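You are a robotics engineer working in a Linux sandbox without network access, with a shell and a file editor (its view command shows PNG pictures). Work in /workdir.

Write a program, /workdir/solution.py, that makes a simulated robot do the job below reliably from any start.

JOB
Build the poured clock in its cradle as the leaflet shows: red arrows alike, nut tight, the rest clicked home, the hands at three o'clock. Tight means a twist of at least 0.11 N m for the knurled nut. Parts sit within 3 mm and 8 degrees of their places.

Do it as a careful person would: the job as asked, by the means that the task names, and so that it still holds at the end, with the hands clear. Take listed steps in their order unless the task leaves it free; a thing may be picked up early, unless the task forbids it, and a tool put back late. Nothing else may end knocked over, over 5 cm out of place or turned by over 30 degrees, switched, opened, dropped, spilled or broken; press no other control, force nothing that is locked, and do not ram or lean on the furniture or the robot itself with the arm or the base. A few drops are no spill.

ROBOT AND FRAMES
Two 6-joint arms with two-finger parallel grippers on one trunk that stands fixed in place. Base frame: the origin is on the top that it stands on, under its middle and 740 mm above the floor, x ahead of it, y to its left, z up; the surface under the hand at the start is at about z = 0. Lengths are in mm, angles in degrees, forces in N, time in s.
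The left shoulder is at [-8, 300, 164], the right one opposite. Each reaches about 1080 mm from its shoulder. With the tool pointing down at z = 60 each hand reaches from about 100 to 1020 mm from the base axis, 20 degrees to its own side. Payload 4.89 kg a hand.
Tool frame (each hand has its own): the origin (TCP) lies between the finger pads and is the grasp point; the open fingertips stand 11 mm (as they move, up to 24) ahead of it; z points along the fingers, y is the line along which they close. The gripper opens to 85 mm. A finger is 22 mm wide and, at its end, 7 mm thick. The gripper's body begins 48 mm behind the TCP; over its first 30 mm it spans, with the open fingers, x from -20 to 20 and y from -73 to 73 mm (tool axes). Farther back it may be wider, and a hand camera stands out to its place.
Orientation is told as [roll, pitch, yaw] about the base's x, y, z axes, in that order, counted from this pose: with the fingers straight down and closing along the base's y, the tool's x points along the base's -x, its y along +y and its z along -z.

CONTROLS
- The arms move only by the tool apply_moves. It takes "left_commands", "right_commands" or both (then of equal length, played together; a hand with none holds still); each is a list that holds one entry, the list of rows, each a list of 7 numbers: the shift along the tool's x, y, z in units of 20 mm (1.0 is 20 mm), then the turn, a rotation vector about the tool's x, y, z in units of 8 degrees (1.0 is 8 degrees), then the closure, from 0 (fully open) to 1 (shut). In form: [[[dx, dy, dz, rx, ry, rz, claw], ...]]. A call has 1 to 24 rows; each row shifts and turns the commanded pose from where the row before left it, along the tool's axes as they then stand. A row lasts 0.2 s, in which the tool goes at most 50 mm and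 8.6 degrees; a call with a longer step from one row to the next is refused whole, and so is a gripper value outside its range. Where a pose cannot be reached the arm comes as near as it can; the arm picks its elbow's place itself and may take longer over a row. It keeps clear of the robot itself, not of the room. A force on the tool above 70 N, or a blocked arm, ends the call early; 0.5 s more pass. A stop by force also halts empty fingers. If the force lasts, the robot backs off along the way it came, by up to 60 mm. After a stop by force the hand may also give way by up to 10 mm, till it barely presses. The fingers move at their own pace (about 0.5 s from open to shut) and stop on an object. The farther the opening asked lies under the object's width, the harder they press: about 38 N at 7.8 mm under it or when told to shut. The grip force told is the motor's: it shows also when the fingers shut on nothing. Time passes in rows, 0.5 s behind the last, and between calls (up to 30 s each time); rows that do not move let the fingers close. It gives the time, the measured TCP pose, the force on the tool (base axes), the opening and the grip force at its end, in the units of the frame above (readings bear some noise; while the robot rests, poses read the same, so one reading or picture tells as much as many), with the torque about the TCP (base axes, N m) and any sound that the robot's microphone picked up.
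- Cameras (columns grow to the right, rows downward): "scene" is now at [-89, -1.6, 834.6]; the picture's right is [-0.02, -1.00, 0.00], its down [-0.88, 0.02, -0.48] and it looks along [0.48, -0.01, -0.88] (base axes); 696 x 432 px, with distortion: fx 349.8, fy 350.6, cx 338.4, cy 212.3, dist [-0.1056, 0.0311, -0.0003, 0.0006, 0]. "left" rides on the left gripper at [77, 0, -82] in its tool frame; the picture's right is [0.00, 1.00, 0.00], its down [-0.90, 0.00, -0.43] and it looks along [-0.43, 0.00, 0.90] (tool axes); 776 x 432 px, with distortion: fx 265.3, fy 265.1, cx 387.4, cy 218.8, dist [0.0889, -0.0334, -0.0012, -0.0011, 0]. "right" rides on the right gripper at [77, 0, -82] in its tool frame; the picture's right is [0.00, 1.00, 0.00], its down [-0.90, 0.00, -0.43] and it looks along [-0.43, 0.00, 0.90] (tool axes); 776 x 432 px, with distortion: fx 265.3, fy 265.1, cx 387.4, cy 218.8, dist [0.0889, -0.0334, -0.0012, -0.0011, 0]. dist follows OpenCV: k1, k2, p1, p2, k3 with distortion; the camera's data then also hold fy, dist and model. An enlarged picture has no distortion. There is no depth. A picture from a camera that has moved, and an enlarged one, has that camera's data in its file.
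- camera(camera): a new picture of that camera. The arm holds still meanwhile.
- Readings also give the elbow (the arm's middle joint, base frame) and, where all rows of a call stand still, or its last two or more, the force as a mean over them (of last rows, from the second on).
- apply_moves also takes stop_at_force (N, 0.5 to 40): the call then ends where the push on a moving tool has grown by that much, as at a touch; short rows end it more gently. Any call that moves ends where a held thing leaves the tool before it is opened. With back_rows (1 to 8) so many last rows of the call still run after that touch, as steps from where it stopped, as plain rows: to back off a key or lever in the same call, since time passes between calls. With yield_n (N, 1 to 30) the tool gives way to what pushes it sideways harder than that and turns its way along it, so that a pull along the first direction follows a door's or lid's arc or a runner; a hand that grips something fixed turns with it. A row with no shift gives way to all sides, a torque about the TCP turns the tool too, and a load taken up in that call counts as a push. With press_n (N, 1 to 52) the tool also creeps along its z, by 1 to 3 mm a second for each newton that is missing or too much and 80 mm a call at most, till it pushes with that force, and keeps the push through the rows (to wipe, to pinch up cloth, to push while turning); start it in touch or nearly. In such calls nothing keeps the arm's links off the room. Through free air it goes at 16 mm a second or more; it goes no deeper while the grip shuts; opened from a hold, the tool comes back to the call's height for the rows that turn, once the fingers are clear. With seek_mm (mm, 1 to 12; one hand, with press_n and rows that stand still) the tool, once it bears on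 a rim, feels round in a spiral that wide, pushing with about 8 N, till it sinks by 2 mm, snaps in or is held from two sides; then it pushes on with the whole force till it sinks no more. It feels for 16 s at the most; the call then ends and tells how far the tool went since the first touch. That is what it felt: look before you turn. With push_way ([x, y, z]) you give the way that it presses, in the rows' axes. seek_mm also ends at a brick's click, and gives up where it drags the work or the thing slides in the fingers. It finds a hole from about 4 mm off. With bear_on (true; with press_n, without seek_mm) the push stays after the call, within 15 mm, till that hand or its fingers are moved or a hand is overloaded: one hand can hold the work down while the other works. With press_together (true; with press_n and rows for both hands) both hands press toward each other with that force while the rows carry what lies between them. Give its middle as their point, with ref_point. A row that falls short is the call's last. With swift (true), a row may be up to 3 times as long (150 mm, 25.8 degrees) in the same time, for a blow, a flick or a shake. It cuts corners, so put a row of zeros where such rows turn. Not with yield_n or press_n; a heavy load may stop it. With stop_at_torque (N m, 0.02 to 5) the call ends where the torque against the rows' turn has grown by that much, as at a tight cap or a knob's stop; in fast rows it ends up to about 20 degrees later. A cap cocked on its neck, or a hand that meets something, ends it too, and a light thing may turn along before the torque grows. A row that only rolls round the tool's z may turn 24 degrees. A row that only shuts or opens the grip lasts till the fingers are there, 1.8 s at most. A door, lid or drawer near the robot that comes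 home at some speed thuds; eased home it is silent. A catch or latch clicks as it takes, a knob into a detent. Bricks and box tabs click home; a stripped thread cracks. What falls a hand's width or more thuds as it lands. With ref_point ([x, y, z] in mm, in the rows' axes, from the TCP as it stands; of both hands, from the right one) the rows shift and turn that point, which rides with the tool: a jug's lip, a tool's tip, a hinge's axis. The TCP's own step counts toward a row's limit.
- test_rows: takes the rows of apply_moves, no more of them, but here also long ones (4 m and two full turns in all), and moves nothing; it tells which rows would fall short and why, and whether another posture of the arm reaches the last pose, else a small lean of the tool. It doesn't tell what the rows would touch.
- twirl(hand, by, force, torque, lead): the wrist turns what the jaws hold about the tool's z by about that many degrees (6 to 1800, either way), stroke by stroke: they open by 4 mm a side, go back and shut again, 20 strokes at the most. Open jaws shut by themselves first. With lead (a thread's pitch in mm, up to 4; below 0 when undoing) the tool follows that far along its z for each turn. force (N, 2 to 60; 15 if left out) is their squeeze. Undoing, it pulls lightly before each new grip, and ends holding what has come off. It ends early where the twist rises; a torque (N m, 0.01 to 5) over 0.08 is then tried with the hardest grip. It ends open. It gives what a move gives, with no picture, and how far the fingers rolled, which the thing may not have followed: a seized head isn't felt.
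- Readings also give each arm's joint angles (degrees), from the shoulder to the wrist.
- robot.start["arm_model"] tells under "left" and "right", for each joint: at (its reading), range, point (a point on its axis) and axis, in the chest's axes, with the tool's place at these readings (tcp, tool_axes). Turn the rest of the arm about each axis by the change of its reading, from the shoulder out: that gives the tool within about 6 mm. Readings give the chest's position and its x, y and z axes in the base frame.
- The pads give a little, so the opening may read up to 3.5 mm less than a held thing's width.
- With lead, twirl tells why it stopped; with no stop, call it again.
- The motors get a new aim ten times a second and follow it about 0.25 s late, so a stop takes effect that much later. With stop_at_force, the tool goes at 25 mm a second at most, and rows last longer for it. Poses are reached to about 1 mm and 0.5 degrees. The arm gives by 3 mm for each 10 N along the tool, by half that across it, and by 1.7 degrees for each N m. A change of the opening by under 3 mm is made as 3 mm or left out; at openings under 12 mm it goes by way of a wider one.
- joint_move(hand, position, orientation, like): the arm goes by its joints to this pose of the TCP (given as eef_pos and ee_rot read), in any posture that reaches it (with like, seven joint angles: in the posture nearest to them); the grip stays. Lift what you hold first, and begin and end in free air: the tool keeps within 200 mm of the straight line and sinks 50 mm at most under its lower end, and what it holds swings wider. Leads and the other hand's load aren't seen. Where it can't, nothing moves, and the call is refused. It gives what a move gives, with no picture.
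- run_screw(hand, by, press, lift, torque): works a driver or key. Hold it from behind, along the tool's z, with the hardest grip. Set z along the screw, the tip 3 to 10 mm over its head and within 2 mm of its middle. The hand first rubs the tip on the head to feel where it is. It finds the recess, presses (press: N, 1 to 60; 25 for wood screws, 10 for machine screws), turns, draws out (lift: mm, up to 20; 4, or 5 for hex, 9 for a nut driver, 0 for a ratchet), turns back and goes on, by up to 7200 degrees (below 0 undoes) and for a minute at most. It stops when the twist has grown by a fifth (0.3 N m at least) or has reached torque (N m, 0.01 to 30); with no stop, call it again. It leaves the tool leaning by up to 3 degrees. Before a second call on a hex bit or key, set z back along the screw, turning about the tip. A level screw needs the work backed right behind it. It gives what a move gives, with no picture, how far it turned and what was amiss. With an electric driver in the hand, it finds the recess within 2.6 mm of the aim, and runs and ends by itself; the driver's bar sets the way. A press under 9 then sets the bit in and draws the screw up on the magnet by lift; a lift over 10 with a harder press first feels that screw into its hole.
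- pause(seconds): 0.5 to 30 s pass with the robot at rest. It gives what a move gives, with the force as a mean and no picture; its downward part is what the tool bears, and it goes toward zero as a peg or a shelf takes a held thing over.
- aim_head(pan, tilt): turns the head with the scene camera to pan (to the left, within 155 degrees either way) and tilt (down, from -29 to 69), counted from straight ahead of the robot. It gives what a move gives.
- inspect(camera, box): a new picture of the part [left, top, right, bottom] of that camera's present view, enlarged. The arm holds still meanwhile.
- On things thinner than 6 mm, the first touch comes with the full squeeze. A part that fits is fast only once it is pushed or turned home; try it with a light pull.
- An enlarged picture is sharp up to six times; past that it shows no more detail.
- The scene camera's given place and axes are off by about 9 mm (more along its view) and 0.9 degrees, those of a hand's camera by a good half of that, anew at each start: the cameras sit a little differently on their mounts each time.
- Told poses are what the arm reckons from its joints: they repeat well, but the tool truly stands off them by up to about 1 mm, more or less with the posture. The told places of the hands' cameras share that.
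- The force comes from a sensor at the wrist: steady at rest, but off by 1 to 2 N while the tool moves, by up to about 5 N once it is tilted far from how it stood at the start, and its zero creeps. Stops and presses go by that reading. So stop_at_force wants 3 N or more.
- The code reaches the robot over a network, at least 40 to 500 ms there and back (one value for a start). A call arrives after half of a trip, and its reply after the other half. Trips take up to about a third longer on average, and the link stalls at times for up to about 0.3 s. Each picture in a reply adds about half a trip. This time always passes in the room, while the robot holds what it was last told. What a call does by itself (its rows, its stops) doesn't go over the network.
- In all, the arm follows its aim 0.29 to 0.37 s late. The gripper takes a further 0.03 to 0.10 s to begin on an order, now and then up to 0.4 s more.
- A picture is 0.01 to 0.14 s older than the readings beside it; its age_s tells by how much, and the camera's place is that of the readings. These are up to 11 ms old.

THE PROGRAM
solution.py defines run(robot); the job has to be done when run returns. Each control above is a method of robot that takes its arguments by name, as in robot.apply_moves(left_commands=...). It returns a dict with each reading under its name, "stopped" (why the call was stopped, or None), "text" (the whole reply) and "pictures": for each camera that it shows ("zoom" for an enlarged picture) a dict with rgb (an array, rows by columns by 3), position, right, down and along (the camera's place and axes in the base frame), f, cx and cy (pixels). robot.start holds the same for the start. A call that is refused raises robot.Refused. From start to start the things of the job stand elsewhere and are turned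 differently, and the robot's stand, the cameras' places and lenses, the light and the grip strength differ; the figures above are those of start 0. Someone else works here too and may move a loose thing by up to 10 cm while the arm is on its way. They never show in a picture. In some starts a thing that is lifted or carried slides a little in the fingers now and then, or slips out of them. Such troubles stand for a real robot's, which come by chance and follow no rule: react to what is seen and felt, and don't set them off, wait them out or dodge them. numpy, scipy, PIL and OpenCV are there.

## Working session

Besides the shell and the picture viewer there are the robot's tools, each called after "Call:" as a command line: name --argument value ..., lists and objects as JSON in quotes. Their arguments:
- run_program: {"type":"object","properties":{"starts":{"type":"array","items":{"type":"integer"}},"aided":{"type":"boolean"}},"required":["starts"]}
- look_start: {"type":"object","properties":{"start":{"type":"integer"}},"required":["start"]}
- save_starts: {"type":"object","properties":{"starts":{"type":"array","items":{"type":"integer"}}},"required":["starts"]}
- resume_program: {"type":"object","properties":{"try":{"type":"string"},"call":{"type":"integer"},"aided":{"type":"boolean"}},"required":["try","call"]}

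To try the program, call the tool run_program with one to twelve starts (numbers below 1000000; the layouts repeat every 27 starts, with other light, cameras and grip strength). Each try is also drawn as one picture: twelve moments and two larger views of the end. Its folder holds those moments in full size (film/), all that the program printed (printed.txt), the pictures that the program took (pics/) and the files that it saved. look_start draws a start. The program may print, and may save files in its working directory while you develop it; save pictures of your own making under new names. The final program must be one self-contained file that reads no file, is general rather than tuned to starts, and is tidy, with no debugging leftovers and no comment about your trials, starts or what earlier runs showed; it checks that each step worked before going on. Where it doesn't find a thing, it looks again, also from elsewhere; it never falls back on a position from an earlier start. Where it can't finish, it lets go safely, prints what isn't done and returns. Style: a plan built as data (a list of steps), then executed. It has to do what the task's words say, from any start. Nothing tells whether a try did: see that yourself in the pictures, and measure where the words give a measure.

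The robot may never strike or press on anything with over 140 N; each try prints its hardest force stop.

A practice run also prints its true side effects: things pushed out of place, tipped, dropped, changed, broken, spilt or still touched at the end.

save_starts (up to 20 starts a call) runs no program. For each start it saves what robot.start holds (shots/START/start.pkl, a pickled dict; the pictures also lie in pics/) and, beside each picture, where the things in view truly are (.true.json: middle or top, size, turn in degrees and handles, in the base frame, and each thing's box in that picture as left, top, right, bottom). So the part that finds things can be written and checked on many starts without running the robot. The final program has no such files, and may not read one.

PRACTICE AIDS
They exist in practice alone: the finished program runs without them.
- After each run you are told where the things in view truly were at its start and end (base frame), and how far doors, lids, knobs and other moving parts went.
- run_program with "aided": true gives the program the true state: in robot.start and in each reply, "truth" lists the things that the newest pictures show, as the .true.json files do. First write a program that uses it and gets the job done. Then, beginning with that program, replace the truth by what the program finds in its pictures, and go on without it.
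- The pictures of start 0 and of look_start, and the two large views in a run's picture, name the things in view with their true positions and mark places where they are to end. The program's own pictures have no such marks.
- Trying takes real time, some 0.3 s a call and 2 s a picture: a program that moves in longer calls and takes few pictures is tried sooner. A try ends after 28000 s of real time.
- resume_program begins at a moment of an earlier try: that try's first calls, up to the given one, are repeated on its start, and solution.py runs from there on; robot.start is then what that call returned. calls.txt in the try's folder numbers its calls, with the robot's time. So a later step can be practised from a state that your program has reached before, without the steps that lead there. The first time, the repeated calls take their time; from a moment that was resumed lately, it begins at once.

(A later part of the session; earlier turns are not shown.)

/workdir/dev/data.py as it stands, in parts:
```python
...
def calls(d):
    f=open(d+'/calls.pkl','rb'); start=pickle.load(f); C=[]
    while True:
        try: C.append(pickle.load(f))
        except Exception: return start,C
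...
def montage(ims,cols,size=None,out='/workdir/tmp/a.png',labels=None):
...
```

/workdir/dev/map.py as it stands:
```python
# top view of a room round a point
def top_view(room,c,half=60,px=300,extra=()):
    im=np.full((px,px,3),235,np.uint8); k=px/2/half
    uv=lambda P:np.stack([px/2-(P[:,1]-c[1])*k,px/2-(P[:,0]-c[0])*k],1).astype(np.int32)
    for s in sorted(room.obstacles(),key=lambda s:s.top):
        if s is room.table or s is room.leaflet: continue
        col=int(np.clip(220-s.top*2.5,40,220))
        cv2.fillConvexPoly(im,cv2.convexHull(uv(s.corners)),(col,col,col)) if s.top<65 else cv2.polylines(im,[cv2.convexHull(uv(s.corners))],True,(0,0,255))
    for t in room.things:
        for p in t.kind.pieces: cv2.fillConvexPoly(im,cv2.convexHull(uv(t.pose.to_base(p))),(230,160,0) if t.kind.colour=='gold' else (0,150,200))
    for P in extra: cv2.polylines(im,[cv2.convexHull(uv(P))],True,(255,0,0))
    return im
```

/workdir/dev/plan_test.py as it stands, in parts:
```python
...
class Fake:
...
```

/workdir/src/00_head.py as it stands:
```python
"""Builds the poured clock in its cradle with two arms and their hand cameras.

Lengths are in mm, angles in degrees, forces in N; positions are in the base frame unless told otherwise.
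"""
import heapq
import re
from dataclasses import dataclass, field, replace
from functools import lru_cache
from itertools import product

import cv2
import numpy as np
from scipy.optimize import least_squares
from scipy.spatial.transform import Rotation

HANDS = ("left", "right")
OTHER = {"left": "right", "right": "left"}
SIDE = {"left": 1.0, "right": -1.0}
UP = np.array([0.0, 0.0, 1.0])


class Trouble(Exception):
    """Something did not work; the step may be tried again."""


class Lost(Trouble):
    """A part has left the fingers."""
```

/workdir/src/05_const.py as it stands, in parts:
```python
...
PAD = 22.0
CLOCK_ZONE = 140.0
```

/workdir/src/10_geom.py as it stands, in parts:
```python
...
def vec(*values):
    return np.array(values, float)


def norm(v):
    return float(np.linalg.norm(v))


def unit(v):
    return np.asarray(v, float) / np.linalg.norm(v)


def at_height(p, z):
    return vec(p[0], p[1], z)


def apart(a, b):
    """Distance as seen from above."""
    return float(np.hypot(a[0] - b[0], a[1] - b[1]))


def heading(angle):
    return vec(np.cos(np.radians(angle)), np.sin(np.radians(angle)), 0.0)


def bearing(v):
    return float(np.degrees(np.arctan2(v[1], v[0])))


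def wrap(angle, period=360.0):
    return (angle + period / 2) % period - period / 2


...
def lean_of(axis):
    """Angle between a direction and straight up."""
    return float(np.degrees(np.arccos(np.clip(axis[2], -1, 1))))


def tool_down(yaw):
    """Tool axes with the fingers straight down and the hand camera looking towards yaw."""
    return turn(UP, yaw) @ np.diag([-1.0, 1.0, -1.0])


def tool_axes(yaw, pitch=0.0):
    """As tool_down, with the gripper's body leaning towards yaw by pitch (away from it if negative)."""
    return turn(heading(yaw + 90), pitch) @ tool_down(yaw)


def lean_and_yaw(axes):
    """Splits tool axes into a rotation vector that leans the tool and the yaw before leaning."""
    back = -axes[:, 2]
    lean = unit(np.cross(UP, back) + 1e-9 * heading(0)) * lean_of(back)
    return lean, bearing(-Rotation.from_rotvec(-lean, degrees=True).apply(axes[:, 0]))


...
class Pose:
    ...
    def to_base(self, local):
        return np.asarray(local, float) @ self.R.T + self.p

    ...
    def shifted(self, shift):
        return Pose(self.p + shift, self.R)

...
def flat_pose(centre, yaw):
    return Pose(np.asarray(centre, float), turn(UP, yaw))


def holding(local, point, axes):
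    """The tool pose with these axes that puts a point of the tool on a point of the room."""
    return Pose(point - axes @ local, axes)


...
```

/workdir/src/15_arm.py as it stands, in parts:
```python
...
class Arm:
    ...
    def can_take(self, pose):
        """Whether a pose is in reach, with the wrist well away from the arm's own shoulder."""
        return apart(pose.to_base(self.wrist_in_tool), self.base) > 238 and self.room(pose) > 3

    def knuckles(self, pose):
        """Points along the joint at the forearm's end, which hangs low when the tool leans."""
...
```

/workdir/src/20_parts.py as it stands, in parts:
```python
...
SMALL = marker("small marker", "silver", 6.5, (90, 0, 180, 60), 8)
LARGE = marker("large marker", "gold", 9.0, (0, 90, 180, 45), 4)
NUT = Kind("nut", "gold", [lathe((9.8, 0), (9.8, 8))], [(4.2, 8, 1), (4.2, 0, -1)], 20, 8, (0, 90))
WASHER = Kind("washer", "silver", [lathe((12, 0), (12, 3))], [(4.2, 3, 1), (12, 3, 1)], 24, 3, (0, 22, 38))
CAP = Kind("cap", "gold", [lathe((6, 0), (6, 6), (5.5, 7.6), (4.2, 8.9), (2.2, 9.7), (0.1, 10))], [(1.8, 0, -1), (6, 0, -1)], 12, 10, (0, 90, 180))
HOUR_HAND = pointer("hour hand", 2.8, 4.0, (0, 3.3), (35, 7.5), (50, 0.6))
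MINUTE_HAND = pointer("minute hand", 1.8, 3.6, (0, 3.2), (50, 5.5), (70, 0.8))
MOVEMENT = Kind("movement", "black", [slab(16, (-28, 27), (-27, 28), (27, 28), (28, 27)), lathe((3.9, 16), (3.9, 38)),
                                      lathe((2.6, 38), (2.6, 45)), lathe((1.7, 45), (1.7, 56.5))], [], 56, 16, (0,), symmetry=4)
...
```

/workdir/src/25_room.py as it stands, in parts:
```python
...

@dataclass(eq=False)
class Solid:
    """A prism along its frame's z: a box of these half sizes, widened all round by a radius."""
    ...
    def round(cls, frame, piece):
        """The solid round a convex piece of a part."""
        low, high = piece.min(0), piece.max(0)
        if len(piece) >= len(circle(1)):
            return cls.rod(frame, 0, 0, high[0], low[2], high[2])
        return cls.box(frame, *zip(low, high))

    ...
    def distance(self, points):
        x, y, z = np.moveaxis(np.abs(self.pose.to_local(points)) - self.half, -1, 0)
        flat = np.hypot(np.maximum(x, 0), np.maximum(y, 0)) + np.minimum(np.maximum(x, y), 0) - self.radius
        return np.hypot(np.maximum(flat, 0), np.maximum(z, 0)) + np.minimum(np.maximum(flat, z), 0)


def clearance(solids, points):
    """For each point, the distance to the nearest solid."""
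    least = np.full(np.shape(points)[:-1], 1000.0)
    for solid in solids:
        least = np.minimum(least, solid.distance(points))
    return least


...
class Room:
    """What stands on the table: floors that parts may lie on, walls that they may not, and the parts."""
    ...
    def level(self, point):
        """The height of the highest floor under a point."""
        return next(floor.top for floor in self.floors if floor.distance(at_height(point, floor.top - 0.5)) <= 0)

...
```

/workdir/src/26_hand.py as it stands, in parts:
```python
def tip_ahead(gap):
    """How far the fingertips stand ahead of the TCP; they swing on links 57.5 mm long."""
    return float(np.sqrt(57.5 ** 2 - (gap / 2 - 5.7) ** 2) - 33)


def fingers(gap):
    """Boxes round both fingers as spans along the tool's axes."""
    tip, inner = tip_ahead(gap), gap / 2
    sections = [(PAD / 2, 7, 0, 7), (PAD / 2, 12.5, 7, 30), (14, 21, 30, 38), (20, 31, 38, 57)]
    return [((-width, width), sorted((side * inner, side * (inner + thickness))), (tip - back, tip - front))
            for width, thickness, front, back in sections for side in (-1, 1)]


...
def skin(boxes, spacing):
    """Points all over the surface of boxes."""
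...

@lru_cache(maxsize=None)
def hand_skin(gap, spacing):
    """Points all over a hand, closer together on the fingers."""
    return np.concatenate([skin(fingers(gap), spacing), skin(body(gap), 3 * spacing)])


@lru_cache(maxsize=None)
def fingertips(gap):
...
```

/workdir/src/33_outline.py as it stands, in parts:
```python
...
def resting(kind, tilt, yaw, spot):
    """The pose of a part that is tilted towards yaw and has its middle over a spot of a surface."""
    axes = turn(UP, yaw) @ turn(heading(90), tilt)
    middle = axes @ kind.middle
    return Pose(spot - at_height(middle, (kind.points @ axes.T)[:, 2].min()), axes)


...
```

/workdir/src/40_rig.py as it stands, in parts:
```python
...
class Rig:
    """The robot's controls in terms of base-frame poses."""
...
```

View /workdir/tmp/a.png

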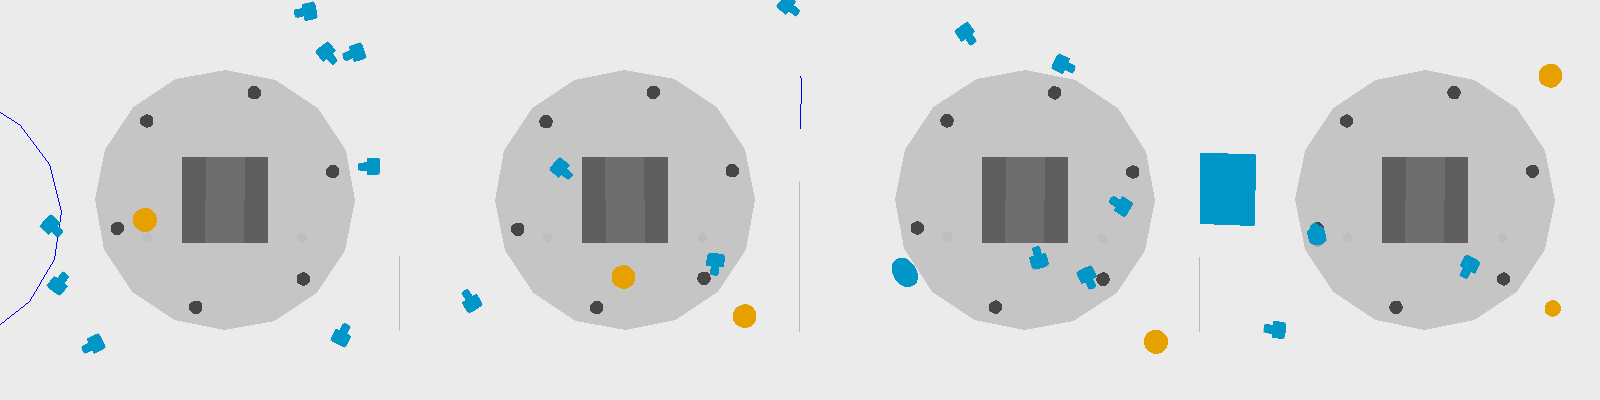

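```bash
cd /workdir && python3 - <<'E'
s=open('src/26_hand.py').read()
s=s.replace("(14, 21, 30, 38), (20, 31, 38, 57)]","(14, 21, 30, 38), (14, 31, 38, 57), (19.5, 14, 38, 57)]")
s=s[:s.index("@lru_cache(maxsize=None)\ndef fingertips")]+'''@lru_cache(maxsize=None)
def finger_skin(gap, width):
    """Points all over the fingers before they shut on a part, and on their tips once they have."""
    return np.concatenate([skin(fingers(gap), 4), skin(fingers(width)[:2], 4)])


'''
open('src/26_hand.py','w').write(s)
s=open('src/25_room.py').read()
s=s.replace('''@dataclass(eq=False)
class Thing:''','''def clearances(solids, points, shifts, most=6.0):
    """For each shift of a cloud of points, its distance to the nearest solid, as far as that is under most."""
    middle = shifts.mean(0)
    spread, least = np.linalg.norm(shifts - middle, axis=1).max(), np.full(len(shifts), most)
    for solid in solids:
        close = points[solid.distance(points + middle) < spread + most]
        least = np.minimum(least, solid.distance(shifts[:, None] + close).min(1, initial=most))
    return least


def swept(solids, points, shift=0 * UP):
    """The least distance from any solid of points that are moved along a straight line."""
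    return clearances(solids, points, np.linspace(0 * UP, shift, int(norm(shift) / 6) + 1)).min()


@dataclass(eq=False)
class Thing:''')
open('src/25_room.py','w').write(s)
E
cat > src/50_plan.py <<'E'
# ---------------------------------------------------------------- planning grips

@dataclass(eq=False)
class Hold:
    """A way for the pads to bear on a part, in the part's frame.

    They must cover at least so much of a line that runs midway between them. They close across the part's axis
    unless a direction is given. To fit the part or pass it on, they must keep within the free heights.
    """

    width: float
    line: np.ndarray
    least: float
    free: tuple = (-np.inf, np.inf)
    closing: np.ndarray = None
    cost: float = 0.0


def round_hold(width, low, high, least, *free):
    return Hold(width, np.outer((low, high), UP), least, free)


BODY = {SMALL: round_hold(13, 0, 8, 4, 2.0, np.inf), LARGE: round_hold(18, 0, 8, 4, 2.0, np.inf),
        NUT: round_hold(19.6, 0, 8, 4, 0.8, np.inf), WASHER: round_hold(24, -3, 3, 2.2, -7.0, np.inf),
        CAP: round_hold(12, 0, 6, 3.5, 0.8, np.inf), MOVEMENT: round_hold(56, 0, 16, 6, 2.5, np.inf),
        HOUR_HAND: round_hold(16, 0, 6.5, 3.5, 0.8, np.inf), MINUTE_HAND: round_hold(16, 0, 6.5, 3.5, 0.8, np.inf)}
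BY_THE_PEG = round_hold(6, -6, 0, 3.5, -np.inf, -1.4)
PITCHES = (0, 12, -12, 24, -24, 36, -36, 48, -48)


def any_holds(thing):
    """All holds by which a part can be lifted, never mind how it then sits in the fingers."""
    kind = thing.kind
    holds = [replace(BODY[kind], free=(-np.inf, np.inf))] + [BY_THE_PEG] * (kind in (SMALL, LARGE))
    if abs(thing.tilt - 90) < 15:
        across = unit(np.cross(UP, thing.pose.R[2]))
        for skew in np.radians((15, 30, 45, 60, 75, 90, 105, 120, 135, 150, 165)):
            closing, along = across * np.cos(skew) + UP * np.sin(skew), UP * np.cos(skew) - across * np.sin(skew)
            depths = kind.points @ closing
            ends = np.array([kind.points[edge].mean(0) for edge in (depths < depths.min() + 0.3, depths > depths.max() - 0.3)])
            length = np.ptp(ends @ along) + 3
            holds.append(Hold(np.ptp(depths), ends.mean(0) + np.outer((-length / 2, length / 2), along), length - 0.1,
                              closing=closing, cost=1 + 2.5 * abs(np.sin(2 * skew))))
    return holds


@dataclass
class Grip:
    """A tool pose at which to shut the fingers from a gap, and the part's pose in the tool after that."""

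    pose: Pose
    held: Pose
    hold: Hold
    gap: float
    near: Pose = None
    away: Pose = None

    @property
    def slant(self):
        """Angle between the fingers and the part's axis."""
        return lean_of(-self.held.R[:, 2])

    def tool_for(self, pose):
        """The tool pose that brings the held part to a pose."""
        return holding(self.held.p, pose.p, pose.R @ self.held.R.T)


def head_grip(kind):
    """The grip in which a hand takes a marker squarely by its head."""
    hold = BODY[kind]
    return Grip(None, Pose((tip_ahead(hold.width) + hold.free[0] + 0.5) * UP, tool_down(0).T), hold, hold.width + 11)


def grip_yaws(thing, hold):
    if hold.closing is not None:
        return bearing(thing.pose.R @ hold.closing) + vec(-90, 90)
    if thing.kind.symmetry:
        return thing.pose.yaw + np.arange(0, 360, 90 if thing.kind.symmetry == 4 else 180)
    if min(thing.tilt, 180 - thing.tilt) < 9:
        return np.arange(0, 360, 15)
    return bearing(thing.pose.R[:, 2]) + vec(0, 180)


def grips_with(obstacles, thing, hold, axes, play):
    """Yields the best few grips with these tool axes and so much play on either side of the part, with their costs."""
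    part = axes.T @ thing.pose.R
    if hold.closing is None:
        part = Rotation.from_rotvec(np.cross(part[:, 2], unit(part[:, 2] * (1, 0, 1)))).as_matrix() @ part
    tip, centre, line = tip_ahead(hold.width), hold.line.mean(0), part @ (hold.line[1] - hold.line[0])
    places = np.array([(x, 0, tip - depth) for x in range(-14, 15) for depth in np.arange(-1, 13, 0.4)])
    spots = (places[:, None, None] + np.linspace(-0.5, 0.5, 17)[:, None, None] * line
             + np.outer((-1.3, 1.3, -3, 3), unit(np.cross(line, vec(0, 1, 0)))))
    on_pad = (np.abs(spots[..., 0]) <= PAD / 2) & (spots[..., 2] <= tip)
    corners = np.array([(x, 0, z) for x in (-PAD / 2, PAD / 2) for z in (tip, tip - 30)])
    heights = (corners - places[:, None]) @ part[:, 2] + centre[2]
    good = ((on_pad[..., :2].all(-1).mean(1) * norm(line) >= hold.least)
            & (heights.min(1) >= hold.free[0]) & (heights.max(1) <= hold.free[1]))
    if not good.any():
        return
    places, gap = places[good], hold.width + 2 * play
    origins = thing.pose.to_base(centre) - places @ axes.T
    points = finger_skin(round(gap), round(hold.width)) @ axes.T
    beside = clearances(obstacles, points, origins + 3 * UP, 3.4)
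    below = clearances(obstacles, points[points[:, 2] < points[:, 2].min() + 1], origins, 1.0)
    cost = 8 * (1 - on_pad[good].mean((1, 2))) + 0.05 * np.abs(places[:, 0]) + 1.2 * (3.4 - beside)
    for low, high in ((-14, -5), (-4, 4), (5, 14)):
        choice = np.flatnonzero((places[:, 0] >= low) & (places[:, 0] <= high) & (below > 0.45) & (beside > 1.0))
        if len(choice):
            i = choice[cost[choice].argmin()]
            yield cost[i], Grip(Pose(origins[i], axes), Pose(places[i] - part @ centre, part), hold, gap)


class Planner:
    """Chooses hands, grips and places that the arms can reach and the room allows."""

    def __init__(self, rig, room):
        self.rig, self.room = rig, room
        self.failed = []

    def allows(self, hand, pose, gap, but=None, rise=0.0):
        """Whether a hand can be at a pose, and come down to it from higher up."""
        arm, obstacles = self.rig.arms[hand], self.room.obstacles(but)
        if not (arm.can_take(pose) and arm.can_take(pose.shifted(rise * UP))):
            return False
        if clearance([solid for solid in obstacles if solid not in self.room.robot], arm.knuckles(pose)).min() < 65:
            return False
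        points = pose.to_base(hand_skin(round(gap), 3))
        return swept(obstacles, points) > 0.2 and swept(obstacles, points + 3 * UP, rise * UP) > 0.8

    def with_ways(self, hand, thing, grip):
        """The grip with a pose to come in from and one to go out to, or None where there is no such way."""
        if not self.allows(hand, grip.pose, grip.gap, thing):
            return None
        obstacles, back = self.room.obstacles(thing), -grip.pose.R[:, 2]
        points = grip.pose.to_base(hand_skin(round(grip.gap), 3)) + 2 * UP

        def open_to(shift):
            return self.allows(hand, grip.pose.shifted(shift), grip.gap, thing, rise=70) and swept(obstacles, points, shift) > 0.8

        back = next(filter(open_to, (45 * back, 85 * back)), None)
        if back is None:
            return None
        load = thing.pose.to_base(thing.kind.points) + 2 * UP
        least = min(swept(obstacles, load) - 0.3, 1.0)
        for out in [25 * UP, back] + [2 * UP + 45 * heading(angle) for angle in range(0, 360, 30)]:
            if min(swept(obstacles, load, out), swept(obstacles, load + out, 90 * UP)) > least and open_to(out):
                return replace(grip, near=grip.pose.shifted(back), away=grip.pose.shifted(out))
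        return None

    def picks(self, thing, holds, drawback, pitches=PITCHES):
        """Yields hands with grips that they can make, best first; drawback gives a further cost, or None to rule one out."""
        obstacles = [solid for solid in self.room.obstacles(thing) if solid.distance(thing.middle) < thing.kind.reach + 80]
        queue, order = [], count()

        def note(cost, work, *arguments):
            heapq.heappush(queue, (cost, next(order), work, arguments))

        def place(cost, hold, axes, play):
            hands = [hand for hand in HANDS if self.rig.arms[hand].room(holding(20 * UP, thing.middle, axes)) > 0]
            for (more, grip), hand in product(grips_with(obstacles, thing, hold, axes, play) if hands else [], hands):
                tried = sum(norm(pose.p - grip.pose.p) < 8 and abs(pose.R[:, 1] @ axes[:, 1]) > 0.9 for pose in self.failed)
                note(cost + more + 1.5 * tried + apart(thing.middle, self.rig.arms[hand].base) / 400, check, hand, grip)

        def check(cost, hand, grip):
            if (more := drawback(hand, grip)) is not None and (grip := self.with_ways(hand, thing, grip)):
                note(cost + more, None, hand, grip)

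        for hold in holds:
            for yaw, pitch, play in product(grip_yaws(thing, hold), pitches, (4.5, 3.0)):
                note(hold.cost + 0.08 * abs(pitch) + 0.004 * abs(wrap(yaw)) + 4.5 - play, place, hold, tool_axes(yaw, pitch), play)
        while queue:
            cost, _, work, arguments = heapq.heappop(queue)
            if work:
                work(cost, *arguments)
            else:
                yield arguments

    def placings(self, hand, grip, poses, rise):
        """Yields those of some poses to which a hand can lower the part that it holds, the handiest first."""
        for pose in sorted(poses, key=lambda pose: abs(lean_and_yaw(grip.tool_for(pose).R)[1])):
            if self.allows(hand, grip.tool_for(pose), grip.gap, rise=rise):
                yield pose

    def free_spots(self, kind, near):
        """Places on the bare table where a part is easy to take again, the best first."""
        room = self.room
        spots = np.array([room.cradle.to_base(vec(x, y, 0)) for x in range(-240, 121, 20) for y in range(-420, 421, 20)])
        others = [solid for solid in room.obstacles() if solid is not room.table]
        space = np.minimum(*(clearance(others, spots + z * UP) for z in (3, 65))) - kind.reach
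        from_bases = np.array([[apart(spot, arm.base) for arm in self.rig.arms.values()] for spot in spots])
        from_cradle = np.linalg.norm(spots - room.cradle.p, axis=1)
        good = (space > 20) & (spots[:, 0] > 120) & (from_cradle > CLOCK_ZONE + 20) & (from_bases.min(1) > 255)
        cost = np.linalg.norm(spots - near, axis=1) / 100 + 0.15 * np.maximum(45 - space, 0) + np.maximum(from_bases.max(1) - 680, 0) / 40
        return spots[good][np.argsort(cost[good])]


E
sed -i 's/^from itertools import product/from itertools import count, product/' src/00_head.py
grep -n "count" src/*.py | grep -v "^src/50" | cut -c1-110
cat > dev/layouts.py <<'E'
# approximate rooms of all layouts from the saved truth
import json
TK={'small hour marker':SMALL,'large hour marker':LARGE,'knurled nut':NUT,'dial washer':WASHER,'centre cap':CAP,'clock movement':MOVEMENT}
def layout(s):
    T={}
    for f in glob.glob(f'/workdir/shots/{s}/pics/*.true.json'):
        j=json.load(open(f)); j=j if isinstance(j,list) else j.get('things',j)
        for t in j: T[(t['name'],tuple(t['centre']))]=t
    return list(T.values())
E
python3 - <<'E'
exec(open('/workdir/dev/data.py').read()); exec(open('/workdir/dev/layouts.py').read())
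print([ (t['size'],t['yaw']) for t in layout(18) if 'small' in t['name']][:4])
print([next((t['centre'][:2] for t in layout(s) if t['name']==n),None) for s in range(27) for n in ['short hour hand']])
print([next((t['centre'][:2] for t in layout(s) if t['name']==n),None) for s in range(27) for n in ['dial washer']])
E
```

```text
src/00_head.py:9:from itertools import count, product
src/20_parts.py:3:def circle(radius, count=36):
src/20_parts.py:4:    angles = np.linspace(0, 2 * np.pi, count, endpoint=False)
src/20_parts.py:5:    return radius * np.stack([np.cos(angles), np.sin(angles), np.zeros(count)], 1)
src/20_parts.py:28:    count: int = 1
src/20_parts.py:43:def marker(name, colour, radius, tilts, count):
src/20_parts.py:46:    return Kind(name, colour, pieces, rims, 2 * radius, 9.5, tilts, count=count)
src/35_spot.py:114:        points = self.plan.points[labels == np.bincount(labels[near], alike[near]).argmax()
src/40_rig.py:43:        count = max(len(path) for path in paths.values()) + rest
src/40_rig.py:44:        paths = {h: [self.aim[h]] + path + [(path or [self.aim[h]])[-1]] * (count - len(path)
src/40_rig.py:45:        for first in range(0, count, 24):
src/40_rig.py:46:            last = min(first + 24, count)
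src/40_rig.py:68:        count = int(max(1, np.ceil(norm(end.p - start.p) / step), np.ceil(norm(change) / spin
src/40_rig.py:69:        return [between(start, end, t) for t in np.arange(1, count + 1) / count]
src/40_rig.py:130:            count = int(np.ceil(max(length / 42, (abs(swing) + norm(lean1 - lean0)) / 8, 1))
src/40_rig.py:133:            for t in np.arange(1, count + 1) / count:
[([13.0, 13.0, 16.0], -145.0), ([13.0, 13.0, 16.0], 15.0), ([13.0, 13.0, 16.0], -156.0), ([13.0, 13.0, 16.0], 60.0)]
[None, [410.0, -80.0], [417.0, -137.0], [365.0, -134.0], None, None, [360.0, -130.0], [410.0, -180.0], None, None, [410.0, -180.0], [410.0, -80.0], None, None, None, [364.0, -131.0], [410.0, 20.0], [399.0, -237.0], [410.0, -80.0], [358.0, -147.0], None, [358.0, -135.0], None, None, None, [359.0, -131.0], None]
[[360.0, -265.0], [410.0, -165.0], [408.0, -221.0], [360.0, -212.0], [408.0, -221.0], [422.0, -320.0], [359.0, -201.0], [426.0, -266.0], [428.0, -167.0], [431.0, -272.0], [425.0, -263.0], [433.0, -164.0], [354.0, -213.0], [382.0, -163.0], [417.0, -162.0], [362.0, -215.0], [430.0, -69.0], [433.0, -316.0], [424.0, -163.0], [366.0, -215.0], [310.0, -265.0], [370.0, -215.0], [410.0, -65.0], [366.0, -201.0], [431.0, -213.0], [370.0, -212.0], [407.0, -171.0]]
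```

```bash
cd /workdir && sed -i 's/^from itertools import count, product/from itertools import count as counter, product/' src/00_head.py && sed -i 's/queue, order = \[\], count()/queue, order = [], counter()/' src/50_plan.py && cat > dev/plate_test.py <<'E'
exec(open('/workdir/dev/plan_test.py').read().split('def one')[0]); exec(open('/workdir/dev/layouts.py').read()); exec(open('/workdir/dev/map.py').read())
st=calls('runs/022_start3')[0]
def one(s):
    L=layout(s); w=next(t['centre'] for t in L if t['name']=='dial washer'); c=vec(round((w[0]-58-260)/50)*50+260,round((w[1]+275-10)/50)*50+10,0)
    rig=Rig(Fake(st)); out=[]
    for t in L:
        if 'marker' not in t['name'] or apart(t['centre'],c)>CLOCK_ZONE: continue
        k=TK[t['name']]
        for yaw in (t['yaw']+vec(0,90,180,270) if t['tilt'] else [0]):
            room=Room(flat_pose(c-vec(45,220,0),0),flat_pose(c,0),rig.arms.values())
            th=Thing(k,resting(k,t['tilt'],yaw,at_height(t['centre'],room.level(t['centre'])))); room.things=[th]
            if clearance(room.walls,th.pose.to_base(k.points)).min()<-1: continue
            t0=time.time(); g=next(Planner(rig,room).picks(th,any_holds(th),lambda h,g:0),None)
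            out.append((s,g and (g[1].hold.cost,lean_of(-g[1].pose.R[:,2]),g[1].gap-g[1].hold.width),time.time()-t0,None if g else top_view(room,c,120,200)))
    return out
with Pool(2) as p: R=sum(p.map(one,range(27)),[])
print(len(R),'none',[r[0] for r in R if not r[1]],'skew',sum(r[1][0]>1.1 for r in R if r[1]),'lean>30',sum(r[1][1]>30 for r in R if r[1]),'tight',sum(r[1][2]<7 for r in R if r[1]),'time',np.percentile([r[2] for r in R],(50,90,100)))
B=[r for r in R if not r[1]]
if B: montage([r[3] for r in B][:16],8,labels=[r[0] for r in B])
E
time python3 dev/plate_test.py
```

```text
234 none [13, 13, 13] skew 45 lean>30 0 tight 8 time [ 0.91  5.5  18.46]
real	4m16.769s
user	7m46.045s
sys	0m11.258s
```

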